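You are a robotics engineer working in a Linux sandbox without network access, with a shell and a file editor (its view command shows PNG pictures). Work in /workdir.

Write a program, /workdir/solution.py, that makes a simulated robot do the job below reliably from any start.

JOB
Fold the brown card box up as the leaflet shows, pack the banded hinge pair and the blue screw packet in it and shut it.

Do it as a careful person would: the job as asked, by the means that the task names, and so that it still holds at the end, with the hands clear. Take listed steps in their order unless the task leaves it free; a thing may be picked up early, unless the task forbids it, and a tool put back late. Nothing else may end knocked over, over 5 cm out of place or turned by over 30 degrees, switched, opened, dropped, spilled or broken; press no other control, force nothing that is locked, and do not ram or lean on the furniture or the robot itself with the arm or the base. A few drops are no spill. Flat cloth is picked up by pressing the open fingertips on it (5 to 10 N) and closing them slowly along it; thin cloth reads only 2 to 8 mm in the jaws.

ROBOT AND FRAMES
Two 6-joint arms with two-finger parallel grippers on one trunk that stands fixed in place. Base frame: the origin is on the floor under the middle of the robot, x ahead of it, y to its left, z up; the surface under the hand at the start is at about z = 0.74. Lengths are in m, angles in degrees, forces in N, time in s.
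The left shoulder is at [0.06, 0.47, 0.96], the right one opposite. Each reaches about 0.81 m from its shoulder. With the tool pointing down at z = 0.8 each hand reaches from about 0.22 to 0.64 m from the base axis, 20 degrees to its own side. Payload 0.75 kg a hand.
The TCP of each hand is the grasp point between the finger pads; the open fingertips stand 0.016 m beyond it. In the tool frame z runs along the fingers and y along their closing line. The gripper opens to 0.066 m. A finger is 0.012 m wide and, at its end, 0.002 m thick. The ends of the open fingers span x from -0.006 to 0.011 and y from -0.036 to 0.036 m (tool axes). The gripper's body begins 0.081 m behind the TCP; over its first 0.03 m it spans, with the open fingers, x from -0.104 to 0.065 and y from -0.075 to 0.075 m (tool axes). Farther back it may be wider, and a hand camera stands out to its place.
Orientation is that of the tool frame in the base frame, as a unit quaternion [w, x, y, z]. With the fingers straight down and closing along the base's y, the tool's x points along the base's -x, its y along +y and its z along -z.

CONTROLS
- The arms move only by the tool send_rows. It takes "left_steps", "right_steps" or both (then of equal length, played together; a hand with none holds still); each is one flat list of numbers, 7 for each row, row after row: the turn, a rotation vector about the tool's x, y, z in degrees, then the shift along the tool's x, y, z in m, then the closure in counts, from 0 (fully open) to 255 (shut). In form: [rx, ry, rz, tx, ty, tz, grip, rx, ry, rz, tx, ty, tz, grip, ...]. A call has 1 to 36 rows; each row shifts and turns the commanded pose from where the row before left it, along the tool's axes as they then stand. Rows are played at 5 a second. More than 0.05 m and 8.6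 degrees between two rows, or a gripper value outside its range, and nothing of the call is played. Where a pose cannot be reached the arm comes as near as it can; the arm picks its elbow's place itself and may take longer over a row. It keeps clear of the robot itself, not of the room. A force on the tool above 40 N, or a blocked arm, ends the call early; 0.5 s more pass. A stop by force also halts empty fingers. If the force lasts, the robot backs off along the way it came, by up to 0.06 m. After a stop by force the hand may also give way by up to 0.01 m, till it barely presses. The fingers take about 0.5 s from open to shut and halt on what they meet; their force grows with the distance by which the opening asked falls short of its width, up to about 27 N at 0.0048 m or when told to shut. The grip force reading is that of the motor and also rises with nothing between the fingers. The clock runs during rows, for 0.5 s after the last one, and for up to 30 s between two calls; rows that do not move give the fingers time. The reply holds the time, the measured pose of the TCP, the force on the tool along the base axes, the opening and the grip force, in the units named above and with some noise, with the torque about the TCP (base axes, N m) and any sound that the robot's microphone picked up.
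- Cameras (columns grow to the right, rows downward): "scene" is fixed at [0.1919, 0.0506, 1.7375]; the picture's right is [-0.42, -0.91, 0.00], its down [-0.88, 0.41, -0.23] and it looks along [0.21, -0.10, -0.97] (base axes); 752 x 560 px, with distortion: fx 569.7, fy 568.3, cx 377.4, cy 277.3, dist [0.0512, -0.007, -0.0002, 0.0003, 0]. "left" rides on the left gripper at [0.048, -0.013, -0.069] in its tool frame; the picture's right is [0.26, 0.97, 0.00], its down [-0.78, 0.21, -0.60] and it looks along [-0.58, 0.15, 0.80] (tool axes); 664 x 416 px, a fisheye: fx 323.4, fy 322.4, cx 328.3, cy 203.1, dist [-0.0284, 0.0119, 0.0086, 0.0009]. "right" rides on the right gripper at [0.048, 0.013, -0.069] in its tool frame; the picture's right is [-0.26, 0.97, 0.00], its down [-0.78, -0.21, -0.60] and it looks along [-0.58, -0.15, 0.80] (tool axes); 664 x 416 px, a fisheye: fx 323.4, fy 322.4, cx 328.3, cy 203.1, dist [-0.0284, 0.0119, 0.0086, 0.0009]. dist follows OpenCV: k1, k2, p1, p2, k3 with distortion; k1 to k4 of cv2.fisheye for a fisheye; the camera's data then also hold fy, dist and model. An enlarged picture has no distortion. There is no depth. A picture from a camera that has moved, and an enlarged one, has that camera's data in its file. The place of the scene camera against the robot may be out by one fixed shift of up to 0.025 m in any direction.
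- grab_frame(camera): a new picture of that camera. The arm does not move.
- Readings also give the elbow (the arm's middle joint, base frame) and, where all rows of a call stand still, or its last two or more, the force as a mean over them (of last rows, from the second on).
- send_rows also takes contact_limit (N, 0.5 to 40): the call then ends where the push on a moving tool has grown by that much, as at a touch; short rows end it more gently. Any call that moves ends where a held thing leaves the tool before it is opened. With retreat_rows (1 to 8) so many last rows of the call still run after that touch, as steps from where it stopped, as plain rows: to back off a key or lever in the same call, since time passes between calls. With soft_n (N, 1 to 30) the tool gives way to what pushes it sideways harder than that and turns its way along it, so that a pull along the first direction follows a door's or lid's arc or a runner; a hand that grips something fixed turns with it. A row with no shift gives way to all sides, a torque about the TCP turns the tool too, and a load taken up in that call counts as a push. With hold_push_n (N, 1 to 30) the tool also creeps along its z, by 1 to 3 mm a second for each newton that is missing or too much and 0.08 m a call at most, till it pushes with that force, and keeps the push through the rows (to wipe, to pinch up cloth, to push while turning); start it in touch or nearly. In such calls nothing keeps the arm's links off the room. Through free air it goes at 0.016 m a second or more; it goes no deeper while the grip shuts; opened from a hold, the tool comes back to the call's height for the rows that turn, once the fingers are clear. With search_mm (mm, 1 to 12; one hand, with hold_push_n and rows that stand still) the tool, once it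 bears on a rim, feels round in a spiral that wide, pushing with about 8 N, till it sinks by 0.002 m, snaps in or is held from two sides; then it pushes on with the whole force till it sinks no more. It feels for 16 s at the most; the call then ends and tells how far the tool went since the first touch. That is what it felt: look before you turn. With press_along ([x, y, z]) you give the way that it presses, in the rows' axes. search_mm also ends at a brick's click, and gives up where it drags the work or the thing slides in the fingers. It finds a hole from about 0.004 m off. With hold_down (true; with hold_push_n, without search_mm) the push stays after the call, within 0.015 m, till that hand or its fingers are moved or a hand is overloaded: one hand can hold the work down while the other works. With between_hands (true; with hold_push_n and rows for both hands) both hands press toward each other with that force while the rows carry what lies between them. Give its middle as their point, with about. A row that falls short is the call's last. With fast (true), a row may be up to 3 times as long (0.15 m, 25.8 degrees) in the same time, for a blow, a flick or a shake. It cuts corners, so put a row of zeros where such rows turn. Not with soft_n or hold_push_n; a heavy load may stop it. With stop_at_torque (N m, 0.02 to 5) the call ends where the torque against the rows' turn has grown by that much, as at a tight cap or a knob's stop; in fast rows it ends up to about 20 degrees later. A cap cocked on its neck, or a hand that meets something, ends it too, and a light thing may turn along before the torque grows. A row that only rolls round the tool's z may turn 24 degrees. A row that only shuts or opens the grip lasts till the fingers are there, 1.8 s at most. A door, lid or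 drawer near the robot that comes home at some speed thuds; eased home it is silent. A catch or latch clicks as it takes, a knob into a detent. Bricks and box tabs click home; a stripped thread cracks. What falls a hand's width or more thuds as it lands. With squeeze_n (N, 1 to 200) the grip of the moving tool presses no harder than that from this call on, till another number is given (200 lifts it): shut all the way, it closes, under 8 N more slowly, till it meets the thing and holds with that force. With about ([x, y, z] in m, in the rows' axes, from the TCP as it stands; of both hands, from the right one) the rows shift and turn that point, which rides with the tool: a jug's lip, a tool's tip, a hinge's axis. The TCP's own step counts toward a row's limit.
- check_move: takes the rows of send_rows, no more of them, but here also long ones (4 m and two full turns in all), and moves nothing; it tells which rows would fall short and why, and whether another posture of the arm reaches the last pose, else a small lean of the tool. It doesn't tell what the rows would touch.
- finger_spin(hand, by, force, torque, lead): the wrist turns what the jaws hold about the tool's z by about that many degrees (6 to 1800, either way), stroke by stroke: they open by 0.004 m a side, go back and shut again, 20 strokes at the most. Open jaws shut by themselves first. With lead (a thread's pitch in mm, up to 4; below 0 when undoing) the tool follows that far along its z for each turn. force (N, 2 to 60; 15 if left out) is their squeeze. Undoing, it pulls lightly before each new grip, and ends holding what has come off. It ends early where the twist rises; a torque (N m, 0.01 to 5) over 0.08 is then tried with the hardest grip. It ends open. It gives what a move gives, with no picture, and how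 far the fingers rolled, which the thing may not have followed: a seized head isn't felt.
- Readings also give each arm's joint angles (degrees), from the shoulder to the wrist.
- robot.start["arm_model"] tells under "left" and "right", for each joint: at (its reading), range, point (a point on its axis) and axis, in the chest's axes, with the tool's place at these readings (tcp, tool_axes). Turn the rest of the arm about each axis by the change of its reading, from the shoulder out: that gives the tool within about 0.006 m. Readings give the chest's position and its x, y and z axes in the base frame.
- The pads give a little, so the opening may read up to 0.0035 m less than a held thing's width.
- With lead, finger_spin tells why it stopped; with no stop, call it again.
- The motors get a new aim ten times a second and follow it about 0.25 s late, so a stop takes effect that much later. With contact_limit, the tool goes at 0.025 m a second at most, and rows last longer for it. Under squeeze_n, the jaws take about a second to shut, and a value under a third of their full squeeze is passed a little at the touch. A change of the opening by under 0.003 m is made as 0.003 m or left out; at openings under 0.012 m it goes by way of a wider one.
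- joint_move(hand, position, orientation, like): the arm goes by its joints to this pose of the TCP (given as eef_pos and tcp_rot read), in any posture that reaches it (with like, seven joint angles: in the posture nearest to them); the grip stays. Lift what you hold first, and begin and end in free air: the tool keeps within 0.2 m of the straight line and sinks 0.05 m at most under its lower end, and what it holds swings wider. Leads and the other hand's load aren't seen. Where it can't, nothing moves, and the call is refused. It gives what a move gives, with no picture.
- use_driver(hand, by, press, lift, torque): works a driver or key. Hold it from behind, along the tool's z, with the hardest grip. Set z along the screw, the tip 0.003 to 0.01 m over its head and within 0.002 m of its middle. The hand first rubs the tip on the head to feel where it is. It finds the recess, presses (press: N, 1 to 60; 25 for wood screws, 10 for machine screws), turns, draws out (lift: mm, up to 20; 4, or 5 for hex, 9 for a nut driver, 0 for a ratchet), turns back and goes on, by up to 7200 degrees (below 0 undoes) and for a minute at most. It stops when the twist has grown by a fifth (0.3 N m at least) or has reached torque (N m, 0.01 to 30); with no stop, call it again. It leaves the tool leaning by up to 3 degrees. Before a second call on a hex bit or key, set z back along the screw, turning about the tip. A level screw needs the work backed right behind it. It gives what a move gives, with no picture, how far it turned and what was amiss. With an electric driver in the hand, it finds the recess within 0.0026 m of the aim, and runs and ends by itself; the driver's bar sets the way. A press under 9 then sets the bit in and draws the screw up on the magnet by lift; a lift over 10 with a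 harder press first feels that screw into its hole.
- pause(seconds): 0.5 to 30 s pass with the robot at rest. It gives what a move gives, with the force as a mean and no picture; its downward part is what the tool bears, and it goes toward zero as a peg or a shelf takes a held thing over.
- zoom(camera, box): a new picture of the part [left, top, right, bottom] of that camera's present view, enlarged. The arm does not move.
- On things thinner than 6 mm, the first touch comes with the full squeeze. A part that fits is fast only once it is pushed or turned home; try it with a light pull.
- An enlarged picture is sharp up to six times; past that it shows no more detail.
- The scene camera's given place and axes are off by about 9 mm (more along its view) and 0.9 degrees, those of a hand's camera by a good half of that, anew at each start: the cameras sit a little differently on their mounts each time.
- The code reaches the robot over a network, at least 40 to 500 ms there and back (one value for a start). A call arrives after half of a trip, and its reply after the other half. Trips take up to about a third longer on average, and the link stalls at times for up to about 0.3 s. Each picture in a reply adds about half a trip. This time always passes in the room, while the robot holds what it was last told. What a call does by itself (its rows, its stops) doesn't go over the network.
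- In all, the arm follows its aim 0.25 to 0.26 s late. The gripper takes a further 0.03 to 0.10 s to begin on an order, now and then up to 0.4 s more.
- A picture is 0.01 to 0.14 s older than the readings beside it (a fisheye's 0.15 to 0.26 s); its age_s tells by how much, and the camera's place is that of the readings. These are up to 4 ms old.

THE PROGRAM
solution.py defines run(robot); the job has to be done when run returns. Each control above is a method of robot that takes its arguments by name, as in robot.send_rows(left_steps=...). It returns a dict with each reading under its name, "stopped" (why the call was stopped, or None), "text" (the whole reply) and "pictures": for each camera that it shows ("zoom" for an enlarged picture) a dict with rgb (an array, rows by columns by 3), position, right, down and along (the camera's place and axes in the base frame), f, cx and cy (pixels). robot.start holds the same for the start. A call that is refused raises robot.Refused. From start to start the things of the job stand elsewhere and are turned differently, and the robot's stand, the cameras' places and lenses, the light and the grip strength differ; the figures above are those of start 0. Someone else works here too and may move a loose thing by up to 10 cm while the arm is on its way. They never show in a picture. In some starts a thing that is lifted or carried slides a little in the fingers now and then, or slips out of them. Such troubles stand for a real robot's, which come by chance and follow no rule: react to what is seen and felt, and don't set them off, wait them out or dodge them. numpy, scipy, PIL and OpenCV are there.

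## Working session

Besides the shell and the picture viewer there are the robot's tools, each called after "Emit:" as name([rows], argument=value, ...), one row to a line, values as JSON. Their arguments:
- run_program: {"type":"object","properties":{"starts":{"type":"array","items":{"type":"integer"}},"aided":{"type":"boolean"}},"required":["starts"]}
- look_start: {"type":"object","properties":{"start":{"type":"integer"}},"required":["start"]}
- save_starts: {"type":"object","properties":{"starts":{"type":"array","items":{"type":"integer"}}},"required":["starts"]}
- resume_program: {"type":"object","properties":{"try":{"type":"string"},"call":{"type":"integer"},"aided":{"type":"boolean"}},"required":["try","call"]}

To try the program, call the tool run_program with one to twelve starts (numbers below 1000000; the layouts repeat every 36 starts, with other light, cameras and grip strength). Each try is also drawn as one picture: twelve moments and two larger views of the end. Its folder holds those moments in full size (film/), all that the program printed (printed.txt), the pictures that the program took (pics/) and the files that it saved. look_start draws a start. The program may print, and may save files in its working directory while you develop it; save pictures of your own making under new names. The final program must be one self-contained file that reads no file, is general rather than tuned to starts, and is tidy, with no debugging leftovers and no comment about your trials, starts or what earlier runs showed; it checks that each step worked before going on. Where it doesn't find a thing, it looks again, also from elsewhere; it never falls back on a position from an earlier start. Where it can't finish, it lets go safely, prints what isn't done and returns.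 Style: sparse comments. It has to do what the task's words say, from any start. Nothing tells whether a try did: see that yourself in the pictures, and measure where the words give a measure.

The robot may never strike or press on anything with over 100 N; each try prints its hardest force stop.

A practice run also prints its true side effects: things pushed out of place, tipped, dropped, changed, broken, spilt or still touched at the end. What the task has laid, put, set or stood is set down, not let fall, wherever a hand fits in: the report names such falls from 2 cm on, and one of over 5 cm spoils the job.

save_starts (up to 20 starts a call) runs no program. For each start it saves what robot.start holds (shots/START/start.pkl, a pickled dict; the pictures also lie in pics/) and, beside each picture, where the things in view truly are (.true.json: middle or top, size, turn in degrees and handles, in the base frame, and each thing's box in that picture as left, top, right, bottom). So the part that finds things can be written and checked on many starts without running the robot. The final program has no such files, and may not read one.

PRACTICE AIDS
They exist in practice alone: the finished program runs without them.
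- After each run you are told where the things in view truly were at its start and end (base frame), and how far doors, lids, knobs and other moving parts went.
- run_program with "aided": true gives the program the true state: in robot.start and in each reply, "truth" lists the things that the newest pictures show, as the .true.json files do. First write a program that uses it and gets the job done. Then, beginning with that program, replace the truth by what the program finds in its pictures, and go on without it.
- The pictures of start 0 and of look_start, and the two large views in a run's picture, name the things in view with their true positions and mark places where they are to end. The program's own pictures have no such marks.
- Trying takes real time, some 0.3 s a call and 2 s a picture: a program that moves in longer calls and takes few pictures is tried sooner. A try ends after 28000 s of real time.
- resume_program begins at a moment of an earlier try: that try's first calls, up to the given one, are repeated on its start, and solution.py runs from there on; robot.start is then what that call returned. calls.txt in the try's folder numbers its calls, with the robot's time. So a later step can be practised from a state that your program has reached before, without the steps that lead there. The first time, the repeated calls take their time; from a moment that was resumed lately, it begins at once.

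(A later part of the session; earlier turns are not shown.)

Emit:
resume_program(try="061_start155", call=617, aided=true)

```text
start 155: the program ran to its end; ended at 1669 s after 22 calls; force stops 0; side effects: none; picture: runs/063_start155/film.png
truly, at the start (base frame, m): brown card box middle [0.434, 0.248, 0.741], turned -7.0 degrees; banded hinge pair middle [0.369, -0.03, 0.749], turned 105.0 degrees; brown card box inside top [0.435, 0.249, 0.743], turned -7.0 degrees; blue screw packet middle [0.584, -0.062, 0.751], turned 91.0 degrees; steel rod middle [0.487, -0.672, 0.809], turned -90.0 degrees; black coil spring middle [0.487, -0.612, 0.791], turned -90.0 degrees; brown card box left side middle [0.324, 0.262, 0.741], turned to -0.0 degrees (shut 90.0, open 0.0); brown card box left front ear middle [0.311, 0.166, 0.741], turned to -0.0 degrees (shut 90.0, open 0.0); lugged wing middle [0.555, -0.636, 0.805], turned -90.0 degrees; brown card box front wall middle [0.422, 0.152, 0.741], turned to -0.0 degrees (shut 90.0, open 0.0); brown card box wall top middle [0.418, 0.124, 0.741], turned to -0.0 degrees (shut 90.0, open 0.0); parts board middle [0.489, -0.642, 0.765], turned -90.0 degrees; brown card box inner wall middle [0.414, 0.096, 0.741], turned to -0.0 degrees (shut 90.0, open 0.0); brown card box left back ear middle [0.336, 0.358, 0.741], turned to 0.0 degrees (shut 90.0, open 0.0); brown card box back wall middle [0.447, 0.344, 0.741], turned to -0.0 degrees (shut 90.0, open 0.0); brown card box right side middle [0.545, 0.233, 0.741], turned to -0.0 degrees (shut 90.0, open 0.0)
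truly, at the end (base frame, m): brown card box middle [0.363, 0.092, 0.741], turned 0.0 degrees; brown card box inside top [0.363, 0.093, 0.743], turned 0.0 degrees; steel rod middle [0.487, -0.168, 0.809], turned -90.0 degrees; brass finial middle [0.424, -0.168, 0.769], turned -90.0 degrees; brown card box wall top middle [0.362, 0.023, 0.792], turned to 79.1 degrees (shut 90.0, open 0.0); black coil spring middle [0.487, -0.228, 0.791], turned -90.0 degrees; brass tension collar middle [0.424, -0.228, 0.755], turned -90.0 degrees; brown card box front wall middle [0.362, 0.02, 0.767], turned to 89.5 degrees (shut 90.0, open 0.0); brown card box inner wall middle [0.362, 0.027, 0.768], turned to 100.0 degrees (shut 90.0, open 0.0); brown card box left front ear middle [0.305, 0.023, 0.767], turned to 89.6 degrees (shut 90.0, open 0.0); brown card box lid flap middle [0.362, 0.031, 0.765], turned to 84.7 degrees (shut 90.0, open 0.0); lugged wing middle [0.555, -0.204, 0.805], turned 90.0 degrees; parts board middle [0.489, -0.198, 0.765], turned -90.0 degrees; brown card box lid middle [0.363, 0.099, 0.788], turned to 95.0 degrees (shut 90.0, open 0.0); brown card box left side middle [0.276, 0.092, 0.767], turned to 89.7 degrees (shut 90.0, open 0.0); brown card box left lid wing middle [0.283, 0.097, 0.769], turned to 96.5 degrees (shut 90.0, open 0.0)
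truly, parts that move: brown card box left side turns from 90 (shut) to 0 (open) degrees: -0 at the start, -0 to 151.8 on the way, 89.7 at the end; brown card box left front ear turns from 90 (shut) to 0 (open) degrees: -0 at the start, -49.1 to 147.5 on the way, 89.6 at the end; brown card box front wall turns from 90 (shut) to 0 (open) degrees: -0 at the start, -0.3 to 90.6 on the way, 89.5 at the end; brown card box wall top turns from 90 (shut) to 0 (open) degrees: -0 at the start, -0.1 to 81.7 on the way, 79.1 at the end; brown card box inner wall turns from 90 (shut) to 0 (open) degrees: -0 at the start, -0 to 135.6 on the way, 100 at the end; brown card box left back ear turns from 90 (shut) to 0 (open) degrees: 0 at the start, -49 to 146.2 on the way, 89.4 at the end; brown card box back wall turns from 90 (shut) to 0 (open) degrees: -0 at the start, -1.4 to 90.5 on the way, 87.7 at the end; brown card box right side turns from 90 (shut) to 0 (open) degrees: -0 at the start, -0 to 152.3 on the way, 89.8 at the end
DONE shut t1669
```

```bash
cd /workdir && cat runs/063_start155/log.txt | cut -c1-220
```

```text
## shut 617 t1589
618 lid_over/sw |r e[0,0,-1] F[4,4,-2] w50/0 |l e[-1,0,-1] F[2,0,0] w66/0 @363,29,-0.6
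619 lid_over/mo |r e[1,-1,0] F[0,-2,2] w50/0 @363,29,-0.6
620 lid_over/mo |r e[0,0,0] F[-2,-4,2] w50/0 fbe91 @363,90,0.0
621 lid_over/sw |l e[1,-1,0] F[-2,-1,0] w9/0 @363,91,-0.1
622 lid_over/mo |l e[-1,1,-1] F[-3,0,2] w7/0 flap61 @363,91,0.0
623 lid_over/mo |l e[1,1,1] F[-3,4,3] w49/0 nbe90 bw90 lid12 @363,91,0.0
624 lid_over/mo |l e[0,0,0] F[-2,3,2] w66/0 lid60 @363,91,0.0
625 lid_over/mo |r e[-1,2,-1] F[2,3,-2] w50/0 @363,91,0.0
626 lid_over/mo |l e[0,0,0] F[-2,3,4] w66/0 lid66 @363,91,0.0
627 tuck/mo |r e[-1,2,0] F[-2,-3,1] w50/0 @363,91,0.0
628 tuck/mo |r e[3,2,6] F[-3,-8,1] w50/0 bw87 lid71 flap100 @363,91,0.0
629 tuck/tu |r e[3,4,4] F[2,-5,0] w50/0 |l e[0,2,1] F[-4,9,7] w66/0 lid80 flap108 @363,91,0.0
630 tuck/mo |l e[0,4,-1] F[-2,6,6] w66/0 lid85 flap92 @363,93,-0.8
631 tuck/mo |r e[-1,-1,-1] F[2,4,-4] w50/0 @363,93,-0.4
632 tuck/mo |l e[-1,4,-1] F[-2,2,9] w64/2 lid95 flap85 @363,92,-0.4
634 tuck/mo |l e[0,0,1] F[4,-3,-2] w63/0 @363,92,-0.4
635 tuck/mo |r e[0,-2,1] F[3,3,-2] w50/0 @363,92,-0.4
636 look/sw |l e[0,1,0] F[3,1,0] w66/0 |r e[0,-2,2] F[0,0,-2] w66/0 @362,92,0.0
LOOK 639 t1669 [ 0.1  1.8 -0.1] bw88-0 lid95+3  agree 0.95
```

Emit:
resume_program(try="058_start43", call=632, aided=true)

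```text
start 43: the program ran to its end; ended at 2142 s after 22 calls; force stops 0; side effects: none; picture: runs/064_start43/film.png
truly, at the start (base frame, m): brown card box middle [0.457, 0.163, 0.741], turned -22.0 degrees; banded hinge pair middle [0.349, -0.047, 0.749], turned 18.0 degrees; brown card box inside top [0.458, 0.164, 0.743], turned -22.0 degrees; blue screw packet middle [0.628, -0.122, 0.751], turned 10.0 degrees; steel rod middle [0.437, -0.218, 0.809], turned -90.0 degrees; brown card box left side middle [0.354, 0.204, 0.741], turned to -0.0 degrees (shut 90.0, open 0.0); brass finial middle [0.374, -0.218, 0.769], turned -90.0 degrees; brown card box left front ear middle [0.318, 0.114, 0.741], turned to -0.0 degrees (shut 90.0, open 0.0); brown card box left back ear middle [0.39, 0.293, 0.741], turned to 0.0 degrees (shut 90.0, open 0.0); brown card box front wall middle [0.421, 0.073, 0.741], turned to -0.0 degrees (shut 90.0, open 0.0); brown card box back wall middle [0.493, 0.252, 0.741], turned to -0.0 degrees (shut 90.0, open 0.0); brown card box wall top middle [0.411, 0.046, 0.741], turned to -0.0 degrees (shut 90.0, open 0.0); black coil spring middle [0.437, -0.278, 0.791], turned -90.0 degrees; lugged wing middle [0.505, -0.254, 0.805], turned 90.0 degrees; brown card box inner wall middle [0.4, 0.021, 0.741], turned to -0.0 degrees (shut 90.0, open 0.0); brass tension collar middle [0.374, -0.278, 0.755], turned -90.0 degrees
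truly, at the end (base frame, m): brown card box middle [0.33, 0.095, 0.741], turned 1.0 degrees; brown card box inside top [0.33, 0.097, 0.743], turned 1.0 degrees; brass finial middle [0.374, -0.218, 0.769], turned -90.0 degrees; steel rod middle [0.437, -0.218, 0.809], turned -90.0 degrees; brown card box wall top middle [0.331, 0.027, 0.792], turned to 76.4 degrees (shut 90.0, open 0.0); brass tension collar middle [0.374, -0.278, 0.755], turned -90.0 degrees; brown card box left front ear middle [0.273, 0.026, 0.767], turned to 89.6 degrees (shut 90.0, open 0.0); brown card box front wall middle [0.331, 0.024, 0.767], turned to 89.6 degrees (shut 90.0, open 0.0); black coil spring middle [0.437, -0.278, 0.791], turned -90.0 degrees; brown card box inner wall middle [0.331, 0.031, 0.768], turned to 102.6 degrees (shut 90.0, open 0.0); brown card box lid flap middle [0.33, 0.035, 0.765], turned to 84.9 degrees (shut 90.0, open 0.0); parts board middle [0.439, -0.248, 0.765], turned -90.0 degrees; lugged wing middle [0.505, -0.254, 0.805], turned 90.0 degrees; brown card box lid middle [0.33, 0.102, 0.789], turned to 94.8 degrees (shut 90.0, open 0.0); brown card box left side middle [0.243, 0.094, 0.767], turned to 89.7 degrees (shut 90.0, open 0.0); brown card box left lid wing middle [0.25, 0.099, 0.77], turned to 96.8 degrees (shut 90.0, open 0.0)
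truly, parts that move: brown card box left side turns from 90 (shut) to 0 (open) degrees: -0 at the start, -0 to 150.4 on the way, 89.7 at the end; brown card box left front ear turns from 90 (shut) to 0 (open) degrees: -0 at the start, -45.2 to 151.4 on the way, 89.6 at the end; brown card box left back ear turns from 90 (shut) to 0 (open) degrees: 0 at the start, -45.2 to 147.3 on the way, 89.4 at the end; brown card box front wall turns from 90 (shut) to 0 (open) degrees: -0 at the start, -0.2 to 90.6 on the way, 89.6 at the end; brown card box back wall turns from 90 (shut) to 0 (open) degrees: -0 at the start, -0.9 to 90.6 on the way, 87.7 at the end; brown card box wall top turns from 90 (shut) to 0 (open) degrees: -0 at the start, -0 to 80.4 on the way, 76.4 at the end; brown card box inner wall turns from 90 (shut) to 0 (open) degrees: -0 at the start, -0 to 125.6 on the way, 102.6 at the end; brown card box left lid wing turns from 90 (shut) to 0 (open) degrees: 0 at the start, 0 to 163.2 on the way, 96.8 at the end
DONE shut t2139
```

```bash
cd /workdir && ls runs | grep -E '^0(5[5-9]|6[01])_' | tr '\n' ' '; echo; python - <<'E'
import os,re,collections
c=collections.Counter()
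for d in os.listdir('runs'):
    m=re.match(r'0(5[7-9]|6[01])_start(\d+)',d)
    if m: c[int(m[2])%36]+=1
print(sorted(c.items())); print([i for i in range(36) if i not in c])
E
grep -E 'lid_over|tuck' runs/064_start43/log.txt | cut -c1-160
```

```text
055_start8 056_start11 057_start0 057_start1 057_start11 057_start13 057_start26 057_start31 057_start5 057_start8 058_start37 058_start38 058_start41 058_start43 058_start45 058_start47 058_start48 058_start49 058_start51 058_start67 058_start69 058_start71 059_start10 059_start103 059_start14 059_start16 059_start17 059_start18 059_start20 059_start33 059_start4 059_start6 059_start83 059_start87 060_start119 060_start123 060_start129 060_start130 060_start131 060_start133 060_start135 060_start136 060_start137 060_start138 060_start139 060_start140 061_start111 061_start117 061_start127 061_start132 061_start142 061_start149 061_start155 061_start159 061_start171 061_start175 061_start191 061_start227 
[(0, 1), (1, 2), (2, 1), (3, 1), (4, 1), (5, 3), (6, 1), (7, 1), (8, 1), (9, 2), (10, 1), (11, 7), (12, 1), (13, 2), (14, 1), (15, 4), (16, 1), (17, 1), (18, 1), (19, 1), (20, 1), (21, 1), (22, 1), (23, 1), (24, 1), (25, 1), (26, 1), (27, 2), (28, 1), (29, 1), (30, 1), (31, 5), (32, 1), (33, 2), (34, 1), (35, 1)]
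[]
633 lid_over/sw |r e[0,-1,0] F[2,2,-1] w50/0 |l e[-1,-1,-2] F[3,0,1] w66/0 @329,49,-2.4
634 lid_over/mo |r e[0,1,0] F[-2,-2,1] w50/0 @329,49,-2.4
635 lid_over/mo |r e[3,-1,0] F[-3,-5,0] w50/0 bw30 @330,93,0.7
636 lid_over/sw |l e[1,1,1] F[1,1,1] w12/0 @330,94,0.6
637 lid_over/mo |l e[-1,0,-1] F[-3,1,3] w6/0 bw34 flap58 @330,94,0.9
638 lid_over/mo |l e[0,1,0] F[-3,4,2] w49/0 nbe90 bw91 lid13 flap52 @330,95,0.8
639 lid_over/mo |l e[0,2,0] F[-2,5,2] w66/0 lid59 @330,95,0.8
640 lid_over/mo |r e[2,1,1] F[2,3,-3] w50/0 @330,94,0.8
641 lid_over/mo |l e[0,0,-1] F[0,4,3] w66/0 lid67 @330,94,0.8
642 tuck/mo |r e[3,0,1] F[-2,-4,1] w50/0 @330,94,0.9
643 tuck/mo |r e[3,1,7] F[-2,-11,4] w50/0 bw85 lid74 flap94 fbe89 @330,94,0.8
644 tuck/tu |r e[2,5,4] F[0,-6,0] w50/0 |l e[1,2,0] F[-3,10,6] w66/0 lid80 flap113 @330,94,0.8
645 tuck/mo |l e[1,3,0] F[-3,6,8] w66/0 lid83 @330,95,0.8
646 tuck/mo |r e[-3,1,1] F[2,3,-3] w50/0 lid86 flap92 @330,96,0.8
647 tuck/mo |l e[0,4,-1] F[0,3,6] w64/2 bw89 lid94 flap86 fbe92 @330,96,0.8
649 tuck/mo |l e[1,0,-1] F[3,-2,-3] w63/0 @330,95,0.8
650 tuck/mo |r e[-1,2,0] F[2,4,-1] w50/0 @330,95,0.8
```

Emit:
run_program(starts=[257,263,279,252,253,254,256,258,259,260,262,264], aided=true)

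```text
start 257: the program ran to its end; ended at 1870 s after 706 calls; force stops 0; side effects: none; picture: runs/065_start257/film.png
truly, at the start (base frame, m): brown card box middle [0.373, 0.155, 0.741], turned 178.0 degrees; banded hinge pair middle [0.381, -0.181, 0.749], turned -20.0 degrees; brown card box inside top [0.373, 0.154, 0.743], turned 178.0 degrees; blue screw packet middle [0.592, -0.146, 0.751], turned 168.0 degrees; brown card box lid flap middle [0.363, -0.12, 0.741], turned to 0.0 degrees (shut 90.0, open 0.0); brown card box lid middle [0.367, -0.033, 0.741], turned to 0.0 degrees (shut 90.0, open 0.0); brown card box right lid wing middle [0.266, -0.032, 0.741], turned to 0.0 degrees (shut 90.0, open 0.0); brown card box front wall middle [0.377, 0.252, 0.741], turned to -0.0 degrees (shut 90.0, open 0.0); brown card box wall top middle [0.378, 0.28, 0.741], turned to -0.0 degrees (shut 90.0, open 0.0); brown card box inner wall middle [0.379, 0.308, 0.741], turned to 0.0 degrees (shut 90.0, open 0.0); brown card box left lid wing middle [0.467, -0.04, 0.741], turned to 0.0 degrees (shut 90.0, open 0.0); brown card box left front ear middle [0.489, 0.249, 0.741], turned to -0.0 degrees (shut 90.0, open 0.0); brown card box back wall middle [0.37, 0.059, 0.741], turned to -0.0 degrees (shut 90.0, open 0.0); brown card box left side middle [0.485, 0.151, 0.741], turned to -0.0 degrees (shut 90.0, open 0.0); steel rod middle [0.437, -0.318, 0.809], turned -90.0 degrees; brown card box right front ear middle [0.266, 0.257, 0.741], turned to -0.0 degrees (shut 90.0, open 0.0)
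truly, at the end (base frame, m): brown card box middle [0.33, 0.096, 0.741], turned 1.0 degrees; brown card box inside top [0.33, 0.098, 0.743], turned 1.0 degrees; brown card box wall top middle [0.331, 0.027, 0.792], turned to 76.4 degrees (shut 90.0, open 0.0); brown card box front wall middle [0.331, 0.024, 0.767], turned to 89.6 degrees (shut 90.0, open 0.0); brown card box left front ear middle [0.273, 0.027, 0.767], turned to 89.6 degrees (shut 90.0, open 0.0); brown card box inner wall middle [0.331, 0.031, 0.768], turned to 102.6 degrees (shut 90.0, open 0.0); brown card box lid flap middle [0.331, 0.036, 0.766], turned to 85.5 degrees (shut 90.0, open 0.0); steel rod middle [0.437, -0.318, 0.809], turned -90.0 degrees; brass finial middle [0.374, -0.318, 0.769], turned -90.0 degrees; brown card box lid middle [0.33, 0.103, 0.789], turned to 94.3 degrees (shut 90.0, open 0.0); brown card box left lid wing middle [0.25, 0.099, 0.77], turned to 98.0 degrees (shut 90.0, open 0.0); brown card box left side middle [0.243, 0.095, 0.767], turned to 89.6 degrees (shut 90.0, open 0.0); black coil spring middle [0.437, -0.378, 0.791], turned -90.0 degrees; brown card box right lid wing middle [0.408, 0.102, 0.771], turned to 99.9 degrees (shut 90.0, open 0.0); brown card box right side middle [0.416, 0.097, 0.767], turned to 89.6 degrees (shut 90.0, open 0.0); parts board middle [0.439, -0.348, 0.765], turned -90.0 degrees
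truly, parts that move: brown card box lid flap turns from 90 (shut) to 0 (open) degrees: 0 at the start, 0 to 121.8 on the way, 85.5 at the end; brown card box lid turns from 90 (shut) to 0 (open) degrees: 0 at the start, -0.6 to 94.3 on the way, 94.3 at the end; brown card box right lid wing turns from 90 (shut) to 0 (open) degrees: 0 at the start, 0 to 167.2 on the way, 99.9 at the end; brown card box front wall turns from 90 (shut) to 0 (open) degrees: -0 at the start, -0.3 to 90.5 on the way, 89.6 at the end; brown card box wall top turns from 90 (shut) to 0 (open) degrees: -0 at the start, -0.3 to 80.2 on the way, 76.4 at the end; brown card box inner wall turns from 90 (shut) to 0 (open) degrees: 0 at the start, 0 to 127.8 on the way, 102.6 at the end; brown card box left lid wing turns from 90 (shut) to 0 (open) degrees: 0 at the start, -0.2 to 163.6 on the way, 98 at the end; brown card box left front ear turns from 90 (shut) to 0 (open) degrees: -0 at the start, -53.3 to 149.9 on the way, 89.6 at the end
DONE shut t1869

start 263: the program ran to its end; ended at 1700 s after 647 calls; force stops 0; side effects: none; picture: runs/065_start263/film.png
truly, at the start (base frame, m): brown card box middle [0.434, 0.247, 0.741], turned -8.0 degrees; banded hinge pair middle [0.369, -0.03, 0.749], turned 105.0 degrees; brown card box inside top [0.435, 0.249, 0.743], turned -8.0 degrees; blue screw packet middle [0.584, -0.063, 0.751], turned 91.0 degrees; steel rod middle [0.487, -0.168, 0.809], turned -90.0 degrees; brown card box back wall middle [0.447, 0.343, 0.741], turned to -0.0 degrees (shut 90.0, open 0.0); brass finial middle [0.424, -0.168, 0.769], turned -90.0 degrees; brown card box lid middle [0.459, 0.434, 0.741], turned to -0.0 degrees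 (shut 90.0, open 0.0); brown card box right back ear middle [0.558, 0.328, 0.741], turned to 0.0 degrees (shut 90.0, open 0.0); brown card box right lid wing middle [0.559, 0.424, 0.741], turned to 0.0 degrees (shut 90.0, open 0.0); brown card box inner wall middle [0.414, 0.096, 0.741], turned to -0.0 degrees (shut 90.0, open 0.0); brown card box left back ear middle [0.336, 0.357, 0.741], turned to 0.0 degrees (shut 90.0, open 0.0); brown card box right side middle [0.545, 0.233, 0.741], turned to -0.0 degrees (shut 90.0, open 0.0); brown card box left lid wing middle [0.359, 0.45, 0.741], turned to 0.0 degrees (shut 90.0, open 0.0); brown card box wall top middle [0.418, 0.123, 0.741], turned to -0.0 degrees (shut 90.0, open 0.0); brown card box lid flap middle [0.47, 0.52, 0.741], turned to 0.0 degrees (shut 90.0, open 0.0)
truly, at the end (base frame, m): brown card box middle [0.364, 0.09, 0.741], turned 0.0 degrees; brass finial middle [0.424, -0.168, 0.769], turned -90.0 degrees; steel rod middle [0.487, -0.168, 0.809], turned -90.0 degrees; brown card box wall top middle [0.364, 0.021, 0.792], turned to 78.0 degrees (shut 90.0, open 0.0); brass tension collar middle [0.424, -0.228, 0.755], turned -90.0 degrees; black coil spring middle [0.487, -0.228, 0.791], turned -90.0 degrees; brown card box front wall middle [0.364, 0.018, 0.767], turned to 89.6 degrees (shut 90.0, open 0.0); brown card box inner wall middle [0.364, 0.025, 0.768], turned to 101.0 degrees (shut 90.0, open 0.0); brown card box lid flap middle [0.364, 0.03, 0.766], turned to 85.5 degrees (shut 90.0, open 0.0); parts board middle [0.489, -0.198, 0.765], turned -90.0 degrees; lugged wing middle [0.555, -0.204, 0.805], turned 90.0 degrees; brown card box lid middle [0.364, 0.097, 0.789], turned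 to 94.3 degrees (shut 90.0, open 0.0); brown card box left lid wing middle [0.285, 0.095, 0.77], turned to 97.6 degrees (shut 90.0, open 0.0); brown card box left side middle [0.278, 0.09, 0.767], turned to 89.8 degrees (shut 90.0, open 0.0); brown card box right lid wing middle [0.444, 0.094, 0.77], turned to 98.3 degrees (shut 90.0, open 0.0); brown card box right side middle [0.451, 0.09, 0.767], turned to 89.7 degrees (shut 90.0, open 0.0)
truly, parts that move: brown card box back wall turns from 90 (shut) to 0 (open) degrees: -0 at the start, -1 to 90.6 on the way, 87.6 at the end; brown card box lid turns from 90 (shut) to 0 (open) degrees: -0 at the start, -0.5 to 94.3 on the way, 94.3 at the end; brown card box right back ear turns from 90 (shut) to 0 (open) degrees: 0 at the start, -60.1 to 156.1 on the way, 89.4 at the end; brown card box right lid wing turns from 90 (shut) to 0 (open) degrees: 0 at the start, 0 to 164.4 on the way, 98.3 at the end; brown card box inner wall turns from 90 (shut) to 0 (open) degrees: -0 at the start, -0 to 131.1 on the way, 101 at the end; brown card box left back ear turns from 90 (shut) to 0 (open) degrees: 0 at the start, -38.3 to 147.6 on the way, 89.4 at the end; brown card box right side turns from 90 (shut) to 0 (open) degrees: -0 at the start, -0 to 155.1 on the way, 89.7 at the end; brown card box left lid wing turns from 90 (shut) to 0 (open) degrees: 0 at the start, 0 to 163.2 on the way, 97.6 at the end
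DONE shut t1699

start 279: the program ran to its end; ended at 2134 s after 743 calls; force stops 0; side effects: none; picture: runs/065_start279/film.png
truly, at the start (base frame, m): brown card box middle [0.422, 0.286, 0.741], turned -9.0 degrees; banded hinge pair middle [0.354, -0.014, 0.749], turned 120.0 degrees; brown card box inside top [0.423, 0.287, 0.743], turned -9.0 degrees; blue screw packet middle [0.511, -0.075, 0.751], turned 29.0 degrees; steel rod middle [0.387, -0.168, 0.809], turned -90.0 degrees; brass finial middle [0.324, -0.168, 0.769], turned -90.0 degrees; brown card box left side middle [0.312, 0.303, 0.741], turned to -0.0 degrees (shut 90.0, open 0.0); lugged wing middle [0.455, -0.204, 0.805], turned 90.0 degrees; brown card box left front ear middle [0.298, 0.206, 0.741], turned to -0.0 degrees (shut 90.0, open 0.0); black coil spring middle [0.387, -0.228, 0.791], turned -90.0 degrees; brown card box left back ear middle [0.327, 0.398, 0.741], turned to 0.0 degrees (shut 90.0, open 0.0); brown card box front wall middle [0.408, 0.19, 0.741], turned to -0.0 degrees (shut 90.0, open 0.0); parts board middle [0.389, -0.198, 0.765], turned -90.0 degrees; brown card box back wall middle [0.437, 0.381, 0.741], turned to -0.0 degrees (shut 90.0, open 0.0); brown card box wall top middle [0.404, 0.162, 0.741], turned to -0.0 degrees (shut 90.0, open 0.0); brass tension collar middle [0.324, -0.228, 0.755], turned -90.0 degrees
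truly, at the end (base frame, m): brown card box middle [0.337, 0.093, 0.741], turned 0.0 degrees; steel rod middle [0.387, -0.168, 0.809], turned -90.0 degrees; brass finial middle [0.324, -0.168, 0.769], turned -90.0 degrees; black coil spring middle [0.387, -0.228, 0.791], turned -90.0 degrees; lugged wing middle [0.455, -0.204, 0.805], turned 90.0 degrees; brass tension collar middle [0.324, -0.228, 0.755], turned -90.0 degrees; parts board middle [0.389, -0.198, 0.765], turned -90.0 degrees; brown card box wall top middle [0.337, 0.025, 0.792], turned to 80.9 degrees (shut 90.0, open 0.0); brown card box front wall middle [0.337, 0.021, 0.767], turned to 89.5 degrees (shut 90.0, open 0.0); brown card box inner wall middle [0.337, 0.028, 0.768], turned to 98.2 degrees (shut 90.0, open 0.0); brown card box left front ear middle [0.28, 0.024, 0.767], turned to 89.6 degrees (shut 90.0, open 0.0); brown card box lid flap middle [0.337, 0.033, 0.768], turned to 86.1 degrees (shut 90.0, open 0.0); brown card box lid middle [0.337, 0.1, 0.79], turned to 93.7 degrees (shut 90.0, open 0.0); brown card box left lid wing middle [0.257, 0.097, 0.771], turned to 97.9 degrees (shut 90.0, open 0.0); brown card box left side middle [0.25, 0.093, 0.767], turned to 89.5 degrees (shut 90.0, open 0.0); brown card box right lid wing middle [0.416, 0.098, 0.771], turned to 97.6 degrees (shut 90.0, open 0.0)
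truly, parts that move: brown card box left side turns from 90 (shut) to 0 (open) degrees: -0 at the start, -0 to 144.5 on the way, 89.5 at the end; brown card box left front ear turns from 90 (shut) to 0 (open) degrees: -0 at the start, -23.4 to 150.3 on the way, 89.6 at the end; brown card box left back ear turns from 90 (shut) to 0 (open) degrees: 0 at the start, -23.4 to 152.2 on the way, 89.4 at the end; brown card box front wall turns from 90 (shut) to 0 (open) degrees: -0 at the start, -0.2 to 90.6 on the way, 89.5 at the end; brown card box back wall turns from 90 (shut) to 0 (open) degrees: -0 at the start, -1.7 to 90.5 on the way, 87.6 at the end; brown card box wall top turns from 90 (shut) to 0 (open) degrees: -0 at the start, -0 to 83.4 on the way, 80.9 at the end; brown card box left lid wing turns from 90 (shut) to 0 (open) degrees: 0 at the start, 0 to 163.4 on the way, 97.9 at the end; brown card box lid turns from 90 (shut) to 0 (open) degrees: -0 at the start, -0.7 to 93.7 on the way, 93.7 at the end
DONE shut t2132

start 252: the program ran to its end; ended at 1893 s after 690 calls; force stops 0; side effects: none; picture: runs/065_start252/film.png
truly, at the start (base frame, m): brown card box middle [0.42, 0.078, 0.741], turned 34.0 degrees; banded hinge pair middle [0.337, -0.205, 0.749], turned 88.0 degrees; brown card box inside top [0.419, 0.08, 0.743], turned 34.0 degrees; blue screw packet middle [0.57, -0.271, 0.751], turned -58.0 degrees; steel rod middle [0.437, -0.368, 0.809], turned -90.0 degrees; brown card box left back ear middle [0.273, 0.095, 0.741], turned to 0.0 degrees (shut 90.0, open 0.0); brown card box left side middle [0.327, 0.015, 0.741], turned to 0.0 degrees (shut 90.0, open 0.0); brass finial middle [0.374,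 -0.368, 0.769], turned -90.0 degrees; brown card box back wall middle [0.365, 0.158, 0.741], turned to -0.0 degrees (shut 90.0, open 0.0); brown card box left lid wing middle [0.228, 0.179, 0.741], turned to 0.0 degrees (shut 90.0, open 0.0); lugged wing middle [0.505, -0.404, 0.805], turned 90.0 degrees; black coil spring middle [0.437, -0.428, 0.791], turned -90.0 degrees; brown card box left front ear middle [0.382, -0.065, 0.741], turned to -0.0 degrees (shut 90.0, open 0.0); brown card box lid middle [0.314, 0.234, 0.741], turned to -0.0 degrees (shut 90.0, open 0.0); parts board middle [0.439, -0.398, 0.765], turned -90.0 degrees; brass tension collar middle [0.374, -0.428, 0.755], turned -90.0 degrees
truly, at the end (base frame, m): brown card box middle [0.348, 0.092, 0.741], turned 0.0 degrees; brown card box inside top [0.348, 0.094, 0.743], turned 0.0 degrees; brown card box wall top middle [0.348, 0.023, 0.792], turned to 81.7 degrees (shut 90.0, open 0.0); brown card box front wall middle [0.348, 0.02, 0.767], turned to 89.5 degrees (shut 90.0, open 0.0); brown card box left front ear middle [0.29, 0.024, 0.767], turned to 89.6 degrees (shut 90.0, open 0.0); brown card box inner wall middle [0.348, 0.027, 0.768], turned to 97.4 degrees (shut 90.0, open 0.0); brown card box lid flap middle [0.348, 0.032, 0.766], turned to 85.2 degrees (shut 90.0, open 0.0); brown card box lid middle [0.348, 0.099, 0.789], turned to 94.6 degrees (shut 90.0, open 0.0); steel rod middle [0.437, -0.368, 0.809], turned -90.0 degrees; brown card box left side middle [0.261, 0.092, 0.767], turned to 89.6 degrees (shut 90.0, open 0.0); brown card box left lid wing middle [0.267, 0.097, 0.77], turned to 91.9 degrees (shut 90.0, open 0.0); brass finial middle [0.374, -0.368, 0.769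], turned -90.0 degrees; brown card box right lid wing middle [0.428, 0.097, 0.77], turned to 97.4 degrees (shut 90.0, open 0.0); brown card box right side middle [0.435, 0.092, 0.767], turned to 89.6 degrees (shut 90.0, open 0.0); brown card box back wall middle [0.348, 0.165, 0.767], turned to 87.6 degrees (shut 90.0, open 0.0); brown card box left back ear middle [0.289, 0.16, 0.767], turned to 89.7 degrees (shut 90.0, open 0.0)
truly, parts that move: brown card box left back ear turns from 90 (shut) to 0 (open) degrees: 0 at the start, -16.8 to 150.6 on the way, 89.7 at the end; brown card box left side turns from 90 (shut) to 0 (open) degrees: 0 at the start, 0 to 142.1 on the way, 89.6 at the end; brown card box back wall turns from 90 (shut) to 0 (open) degrees: -0 at the start, -1.3 to 90.5 on the way, 87.6 at the end; brown card box left lid wing turns from 90 (shut) to 0 (open) degrees: 0 at the start, 0 to 154.4 on the way, 91.9 at the end; brown card box left front ear turns from 90 (shut) to 0 (open) degrees: -0 at the start, -16.8 to 152 on the way, 89.6 at the end; brown card box lid turns from 90 (shut) to 0 (open) degrees: -0 at the start, -0.6 to 94.6 on the way, 94.6 at the end; brown card box lid flap turns from 90 (shut) to 0 (open) degrees: 0 at the start, 0 to 119.5 on the way, 85.2 at the end; brown card box right lid wing turns from 90 (shut) to 0 (open) degrees: 0 at the start, 0 to 163.8 on the way, 97.4 at the end
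DONE shut t1892

start 253: the program ran to its end; ended at 1644 s after 641 calls; force stops 0; side effects: none; picture: runs/065_start253/film.png
truly, at the start (base frame, m): brown card box middle [0.356, 0.138, 0.741], turned -1.0 degrees; banded hinge pair middle [0.424, -0.186, 0.749], turned 54.0 degrees; brown card box inside top [0.356, 0.14, 0.743], turned -1.0 degrees; blue screw packet middle [0.598, -0.18, 0.751], turned -124.0 degrees; brown card box inner wall middle [0.354, -0.015, 0.741], turned to -0.0 degrees (shut 90.0, open 0.0); brown card box left side middle [0.245, 0.14, 0.741], turned to -0.0 degrees (shut 90.0, open 0.0); brown card box wall top middle [0.354, 0.013, 0.741], turned to -0.0 degrees (shut 90.0, open 0.0); brown card box left front ear middle [0.243, 0.042, 0.741], turned to -0.0 degrees (shut 90.0, open 0.0); brown card box front wall middle [0.355, 0.041, 0.741], turned to -0.0 degrees (shut 90.0, open 0.0); brown card box left back ear middle [0.247, 0.236, 0.741], turned to 0.0 degrees (shut 90.0, open 0.0); steel rod middle [0.387, -0.318, 0.809], turned -90.0 degrees; brown card box back wall middle [0.358, 0.235, 0.741], turned to -0.0 degrees (shut 90.0, open 0.0); brass finial middle [0.324, -0.318, 0.769], turned -90.0 degrees; brown card box right side middle [0.468, 0.136, 0.741], turned to -0.0 degrees (shut 90.0, open 0.0); brown card box right front ear middle [0.466, 0.039, 0.741], turned to -0.0 degrees (shut 90.0, open 0.0); brown card box left lid wing middle [0.259, 0.331, 0.741], turned to 0.0 degrees (shut 90.0, open 0.0)
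truly, at the end (base frame, m): brown card box middle [0.341, 0.095, 0.741], turned 0.0 degrees; brown card box inside top [0.341, 0.096, 0.743], turned 0.0 degrees; steel rod middle [0.387, -0.318, 0.809], turned -90.0 degrees; brown card box wall top middle [0.341, 0.026, 0.792], turned to 81.3 degrees (shut 90.0, open 0.0); brass finial middle [0.324, -0.318, 0.769], turned -90.0 degrees; brown card box front wall middle [0.341, 0.023, 0.767], turned to 89.5 degrees (shut 90.0, open 0.0); brown card box inner wall middle [0.341, 0.03, 0.768], turned to 97.8 degrees (shut 90.0, open 0.0); brown card box left front ear middle [0.283, 0.026, 0.767], turned to 89.6 degrees (shut 90.0, open 0.0); brown card box lid flap middle [0.341, 0.034, 0.766], turned to 85.2 degrees (shut 90.0, open 0.0); lugged wing middle [0.455, -0.354, 0.805], turned 90.0 degrees; black coil spring middle [0.387, -0.378, 0.791], turned -90.0 degrees; parts board middle [0.389, -0.348, 0.765], turned -90.0 degrees; brown card box lid middle [0.341, 0.102, 0.789], turned to 94.5 degrees (shut 90.0, open 0.0); brass tension collar middle [0.324, -0.378, 0.755], turned -90.0 degrees; brown card box left lid wing middle [0.261, 0.099, 0.77], turned to 97.1 degrees (shut 90.0, open 0.0); brown card box left side middle [0.254, 0.095, 0.767], turned to 89.6 degrees (shut 90.0, open 0.0)
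truly, parts that move: brown card box inner wall turns from 90 (shut) to 0 (open) degrees: -0 at the start, -0 to 126 on the way, 97.8 at the end; brown card box left side turns from 90 (shut) to 0 (open) degrees: -0 at the start, -0 to 143.1 on the way, 89.6 at the end; brown card box wall top turns from 90 (shut) to 0 (open) degrees: -0 at the start, -0.1 to 83.7 on the way, 81.3 at the end; brown card box left front ear turns from 90 (shut) to 0 (open) degrees: -0 at the start, -17.9 to 151.8 on the way, 89.6 at the end; brown card box front wall turns from 90 (shut) to 0 (open) degrees: -0 at the start, -0.5 to 90.8 on the way, 89.5 at the end; brown card box left back ear turns from 90 (shut) to 0 (open) degrees: 0 at the start, -17.9 to 151.1 on the way, 89.6 at the end; brown card box back wall turns from 90 (shut) to 0 (open) degrees: -0 at the start, -1.4 to 90.6 on the way, 87.6 at the end; brown card box right side turns from 90 (shut) to 0 (open) degrees: -0 at the start, -0 to 143.9 on the way, 89.6 at the end
DONE shut t1644

start 254: the program ran to its end; ended at 1766 s after 633 calls; force stops 0; side effects: none; picture: runs/065_start254/film.png
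truly, at the start (base frame, m): brown card box middle [0.414, 0.135, 0.741], turned -18.0 degrees; banded hinge pair middle [0.32, -0.122, 0.749], turned 89.0 degrees; brown card box inside top [0.415, 0.137, 0.743], turned -18.0 degrees; blue screw packet middle [0.493, -0.133, 0.751], turned -73.0 degrees; brown card box left side middle [0.308, 0.169, 0.741], turned to -0.0 degrees (shut 90.0, open 0.0); brown card box left front ear middle [0.278, 0.077, 0.741], turned to -0.0 degrees (shut 90.0, open 0.0); brown card box left back ear middle [0.338, 0.261, 0.741], turned to 0.0 degrees (shut 90.0, open 0.0); brown card box front wall middle [0.384, 0.043, 0.741], turned to -0.0 degrees (shut 90.0, open 0.0); steel rod middle [0.387, -0.268, 0.809], turned -90.0 degrees; brown card box inner wall middle [0.367, -0.011, 0.741], turned to -0.0 degrees (shut 90.0, open 0.0); brown card box wall top middle [0.376, 0.016, 0.741], turned to -0.0 degrees (shut 90.0, open 0.0); brown card box back wall middle [0.444, 0.227, 0.741], turned to -0.0 degrees (shut 90.0, open 0.0); brass finial middle [0.324, -0.268, 0.769], turned -90.0 degrees; brown card box right side middle [0.52, 0.101, 0.741], turned to -0.0 degrees (shut 90.0, open 0.0); brown card box left lid wing middle [0.377, 0.348, 0.741], turned to 0.0 degrees (shut 90.0, open 0.0); brown card box right front ear middle [0.49, 0.008, 0.741], turned to -0.0 degrees (shut 90.0, open 0.0)
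truly, at the end (base frame, m): brown card box middle [0.346, 0.091, 0.741], turned 0.0 degrees; brown card box inside top [0.346, 0.092, 0.743], turned 0.0 degrees; steel rod middle [0.387, -0.268, 0.809], turned -90.0 degrees; brown card box wall top middle [0.346, 0.022, 0.792], turned to 78.8 degrees (shut 90.0, open 0.0); brass finial middle [0.324, -0.268, 0.769], turned -90.0 degrees; brown card box front wall middle [0.346, 0.019, 0.767], turned to 89.5 degrees (shut 90.0, open 0.0); brown card box left front ear middle [0.289, 0.022, 0.767], turned to 89.6 degrees (shut 90.0, open 0.0); brown card box inner wall middle [0.346, 0.026, 0.768], turned to 100.3 degrees (shut 90.0, open 0.0); brown card box lid flap middle [0.346, 0.03, 0.767], turned to 85.7 degrees (shut 90.0, open 0.0); lugged wing middle [0.455, -0.304, 0.805], turned 90.0 degrees; black coil spring middle [0.387, -0.328, 0.791], turned -90.0 degrees; parts board middle [0.389, -0.298, 0.765], turned -90.0 degrees; brown card box lid middle [0.346, 0.098, 0.789], turned to 94.1 degrees (shut 90.0, open 0.0); brown card box left lid wing middle [0.266, 0.095, 0.771], turned to 98.7 degrees (shut 90.0, open 0.0); brown card box left side middle [0.259, 0.09, 0.767], turned to 89.6 degrees (shut 90.0, open 0.0); brown card box right lid wing middle [0.424, 0.096, 0.771], turned to 100.0 degrees (shut 90.0, open 0.0)
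truly, parts that move: brown card box left side turns from 90 (shut) to 0 (open) degrees: -0 at the start, -0 to 146.6 on the way, 89.6 at the end; brown card box left front ear turns from 90 (shut) to 0 (open) degrees: -0 at the start, -27.9 to 149.3 on the way, 89.6 at the end; brown card box left back ear turns from 90 (shut) to 0 (open) degrees: 0 at the start, -27.9 to 147 on the way, 89.5 at the end; brown card box front wall turns from 90 (shut) to 0 (open) degrees: -0 at the start, -0.2 to 90.6 on the way, 89.5 at the end; brown card box inner wall turns from 90 (shut) to 0 (open) degrees: -0 at the start, -0 to 133.7 on the way, 100.3 at the end; brown card box wall top turns from 90 (shut) to 0 (open) degrees: -0 at the start, -0.8 to 81.3 on the way, 78.8 at the end; brown card box back wall turns from 90 (shut) to 0 (open) degrees: -0 at the start, -1 to 90.6 on the way, 87.8 at the end; brown card box right side turns from 90 (shut) to 0 (open) degrees: -0 at the start, -0 to 151.2 on the way, 90.1 at the end
DONE shut t1764

start 256: the program ran to its end; ended at 1875 s after 725 calls; force stops 0; side effects: none; picture: runs/065_start256/film.png
truly, at the start (base frame, m): brown card box middle [0.399, 0.074, 0.741], turned -29.0 degrees; banded hinge pair middle [0.414, -0.262, 0.749], turned 3.0 degrees; brown card box inside top [0.4, 0.075, 0.743], turned -29.0 degrees; blue screw packet middle [0.551, -0.263, 0.751], turned 120.0 degrees; steel rod middle [0.387, -0.368, 0.809], turned -90.0 degrees; brown card box left side middle [0.301, 0.128, 0.741], turned to -0.0 degrees (shut 90.0, open 0.0); brown card box left back ear middle [0.349, 0.212, 0.741], turned to 0.0 degrees (shut 90.0, open 0.0); brown card box left front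 ear middle [0.254, 0.043, 0.741], turned to -0.0 degrees (shut 90.0, open 0.0); lugged wing middle [0.455, -0.404, 0.805], turned 90.0 degrees; brown card box back wall middle [0.446, 0.158, 0.741], turned to -0.0 degrees (shut 90.0, open 0.0); brown card box front wall middle [0.351, -0.011, 0.741], turned to -0.0 degrees (shut 90.0, open 0.0); brass finial middle [0.324, -0.368, 0.769], turned -90.0 degrees; black coil spring middle [0.387, -0.428, 0.791], turned -90.0 degrees; brown card box wall top middle [0.337, -0.035, 0.741], turned to -0.0 degrees (shut 90.0, open 0.0); brown card box inner wall middle [0.324, -0.06, 0.741], turned to -0.0 degrees (shut 90.0, open 0.0); brown card box left lid wing middle [0.405, 0.29, 0.741], turned to 0.0 degrees (shut 90.0, open 0.0)
truly, at the end (base frame, m): brown card box middle [0.335, 0.096, 0.741], turned 0.0 degrees; brown card box inside top [0.335, 0.097, 0.743], turned 0.0 degrees; brown card box wall top middle [0.335, 0.027, 0.792], turned to 84.8 degrees (shut 90.0, open 0.0); brown card box left front ear middle [0.278, 0.027, 0.767], turned to 89.6 degrees (shut 90.0, open 0.0); brown card box front wall middle [0.335, 0.024, 0.767], turned to 89.4 degrees (shut 90.0, open 0.0); brown card box inner wall middle [0.335, 0.031, 0.767], turned to 94.4 degrees (shut 90.0, open 0.0); brown card box lid flap middle [0.335, 0.036, 0.767], turned to 85.6 degrees (shut 90.0, open 0.0); steel rod middle [0.387, -0.368, 0.809], turned -90.0 degrees; brass finial middle [0.324, -0.368, 0.769], turned -90.0 degrees; brown card box lid middle [0.335, 0.103, 0.789], turned to 94.2 degrees (shut 90.0, open 0.0); brown card box left side middle [0.249, 0.096, 0.767], turned to 89.7 degrees (shut 90.0, open 0.0); brown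 card box left lid wing middle [0.256, 0.101, 0.771], turned to 98.3 degrees (shut 90.0, open 0.0); brown card box right lid wing middle [0.415, 0.1, 0.771], turned to 97.1 degrees (shut 90.0, open 0.0); brown card box right side middle [0.422, 0.095, 0.767], turned to 89.6 degrees (shut 90.0, open 0.0); lugged wing middle [0.455, -0.404, 0.805], turned 90.0 degrees; parts board middle [0.389, -0.398, 0.765], turned -90.0 degrees
truly, parts that move: brown card box left side turns from 90 (shut) to 0 (open) degrees: -0 at the start, -0 to 143.8 on the way, 89.7 at the end; brown card box left back ear turns from 90 (shut) to 0 (open) degrees: 0 at the start, -21.6 to 150.8 on the way, 89.4 at the end; brown card box left front ear turns from 90 (shut) to 0 (open) degrees: -0 at the start, -21.6 to 148.9 on the way, 89.6 at the end; brown card box back wall turns from 90 (shut) to 0 (open) degrees: -0 at the start, -2 to 90.6 on the way, 87.6 at the end; brown card box front wall turns from 90 (shut) to 0 (open) degrees: -0 at the start, -0.5 to 90.6 on the way, 89.4 at the end; brown card box wall top turns from 90 (shut) to 0 (open) degrees: -0 at the start, -0 to 97.6 on the way, 84.8 at the end; brown card box inner wall turns from 90 (shut) to 0 (open) degrees: -0 at the start, -0 to 109.1 on the way, 94.4 at the end; brown card box left lid wing turns from 90 (shut) to 0 (open) degrees: 0 at the start, 0 to 164.5 on the way, 98.3 at the end
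DONE shut t1874

start 258: the program ran to its end; ended at 1751 s after 670 calls; force stops 0; side effects: none; picture: runs/065_start258/film.png
truly, at the start (base frame, m): brown card box middle [0.42, 0.12, 0.741], turned 17.0 degrees; banded hinge pair middle [0.351, -0.124, 0.749], turned -56.0 degrees; brown card box inside top [0.419, 0.122, 0.743], turned 17.0 degrees; blue screw packet middle [0.513, -0.167, 0.751], turned -28.0 degrees; steel rod middle [0.387, -0.268, 0.809], turned -90.0 degrees; lugged wing middle [0.455, -0.304, 0.805], turned 90.0 degrees; brass finial middle [0.324, -0.268, 0.769], turned -90.0 degrees; black coil spring middle [0.387, -0.328, 0.791], turned -90.0 degrees; brown card box left side middle [0.313, 0.088, 0.741], turned to -0.0 degrees (shut 90.0, open 0.0); brown card box left back ear middle [0.285, 0.181, 0.741], turned to 0.0 degrees (shut 90.0, open 0.0); parts board middle [0.389, -0.298, 0.765], turned -90.0 degrees; brown card box back wall middle [0.392, 0.213, 0.741], turned to -0.0 degrees (shut 90.0, open 0.0); brass tension collar middle [0.324, -0.328, 0.755], turned -90.0 degrees; brown card box left front ear middle [0.341, -0.005, 0.741], turned to -0.0 degrees (shut 90.0, open 0.0); brown card box inner wall middle [0.464, -0.026, 0.741], turned to -0.0 degrees (shut 90.0, open 0.0); brown card box front wall middle [0.448, 0.028, 0.741], turned to -0.0 degrees (shut 90.0, open 0.0)
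truly, at the end (base frame, m): brown card box middle [0.336, 0.096, 0.741], turned 0.0 degrees; brown card box inside top [0.336, 0.098, 0.743], turned 0.0 degrees; steel rod middle [0.387, -0.268, 0.809], turned -90.0 degrees; brown card box wall top middle [0.336, 0.028, 0.792], turned to 81.2 degrees (shut 90.0, open 0.0); brass finial middle [0.324, -0.268, 0.769], turned -90.0 degrees; brown card box front wall middle [0.336, 0.024, 0.767], turned to 89.5 degrees (shut 90.0, open 0.0); brown card box inner wall middle [0.336, 0.032, 0.768], turned to 97.9 degrees (shut 90.0, open 0.0); brown card box lid flap middle [0.336, 0.036, 0.764], turned to 84.6 degrees (shut 90.0, open 0.0); black coil spring middle [0.387, -0.328, 0.791], turned -90.0 degrees; lugged wing middle [0.455, -0.304, 0.805], turned 90.0 degrees; brass tension collar middle [0.324, -0.328, 0.755], turned -90.0 degrees; parts board middle [0.389, -0.298, 0.765], turned -90.0 degrees; brown card box lid middle [0.336, 0.103, 0.788], turned to 95.1 degrees (shut 90.0, open 0.0); brown card box left side middle [0.25, 0.097, 0.767], turned to 90.7 degrees (shut 90.0, open 0.0); brown card box left lid wing middle [0.256, 0.102, 0.769], turned to 97.2 degrees (shut 90.0, open 0.0); brown card box right lid wing middle [0.416, 0.101, 0.769], turned to 97.1 degrees (shut 90.0, open 0.0)
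truly, parts that move: brown card box left side turns from 90 (shut) to 0 (open) degrees: -0 at the start, -0 to 153.1 on the way, 90.7 at the end; brown card box left back ear turns from 90 (shut) to 0 (open) degrees: 0 at the start, -53.2 to 149.8 on the way, 89.5 at the end; brown card box back wall turns from 90 (shut) to 0 (open) degrees: -0 at the start, -0.8 to 90.6 on the way, 87.7 at the end; brown card box left front ear turns from 90 (shut) to 0 (open) degrees: -0 at the start, -53.3 to 150.6 on the way, 89.6 at the end; brown card box inner wall turns from 90 (shut) to 0 (open) degrees: -0 at the start, -0.1 to 120.1 on the way, 97.9 at the end; brown card box front wall turns from 90 (shut) to 0 (open) degrees: -0 at the start, -0.7 to 90.5 on the way, 89.5 at the end; brown card box lid flap turns from 90 (shut) to 0 (open) degrees: 0 at the start, 0 to 119.6 on the way, 84.6 at the end; brown card box lid turns from 90 (shut) to 0 (open) degrees: -0 at the start, -0.5 to 95.2 on the way, 95.1 at the end
DONE shut t1751

start 259: the program ran to its end; ended at 1877 s after 629 calls; force stops 0; side effects: none; picture: runs/065_start259/film.png
truly, at the start (base frame, m): brown card box middle [0.457, 0.163, 0.741], turned -22.0 degrees; banded hinge pair middle [0.349, -0.047, 0.749], turned 18.0 degrees; brown card box inside top [0.458, 0.164, 0.743], turned -22.0 degrees; blue screw packet middle [0.628, -0.122, 0.751], turned 10.0 degrees; steel rod middle [0.437, -0.218, 0.809], turned -90.0 degrees; brass finial middle [0.374, -0.218, 0.769], turned -90.0 degrees; black coil spring middle [0.437, -0.278, 0.791], turned -90.0 degrees; brown card box left side middle [0.354, 0.204, 0.741], turned to -0.0 degrees (shut 90.0, open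 0.0); lugged wing middle [0.505, -0.254, 0.805], turned 90.0 degrees; brown card box left front ear middle [0.318, 0.114, 0.741], turned to -0.0 degrees (shut 90.0, open 0.0); brown card box front wall middle [0.421, 0.073, 0.741], turned to -0.0 degrees (shut 90.0, open 0.0); brass tension collar middle [0.374, -0.278, 0.755], turned -90.0 degrees; parts board middle [0.439, -0.248, 0.765], turned -90.0 degrees; brown card box left back ear middle [0.39, 0.293, 0.741], turned to 0.0 degrees (shut 90.0, open 0.0); brown card box wall top middle [0.411, 0.046, 0.741], turned to -0.0 degrees (shut 90.0, open 0.0); brown card box back wall middle [0.493, 0.252, 0.741], turned to -0.0 degrees (shut 90.0, open 0.0)
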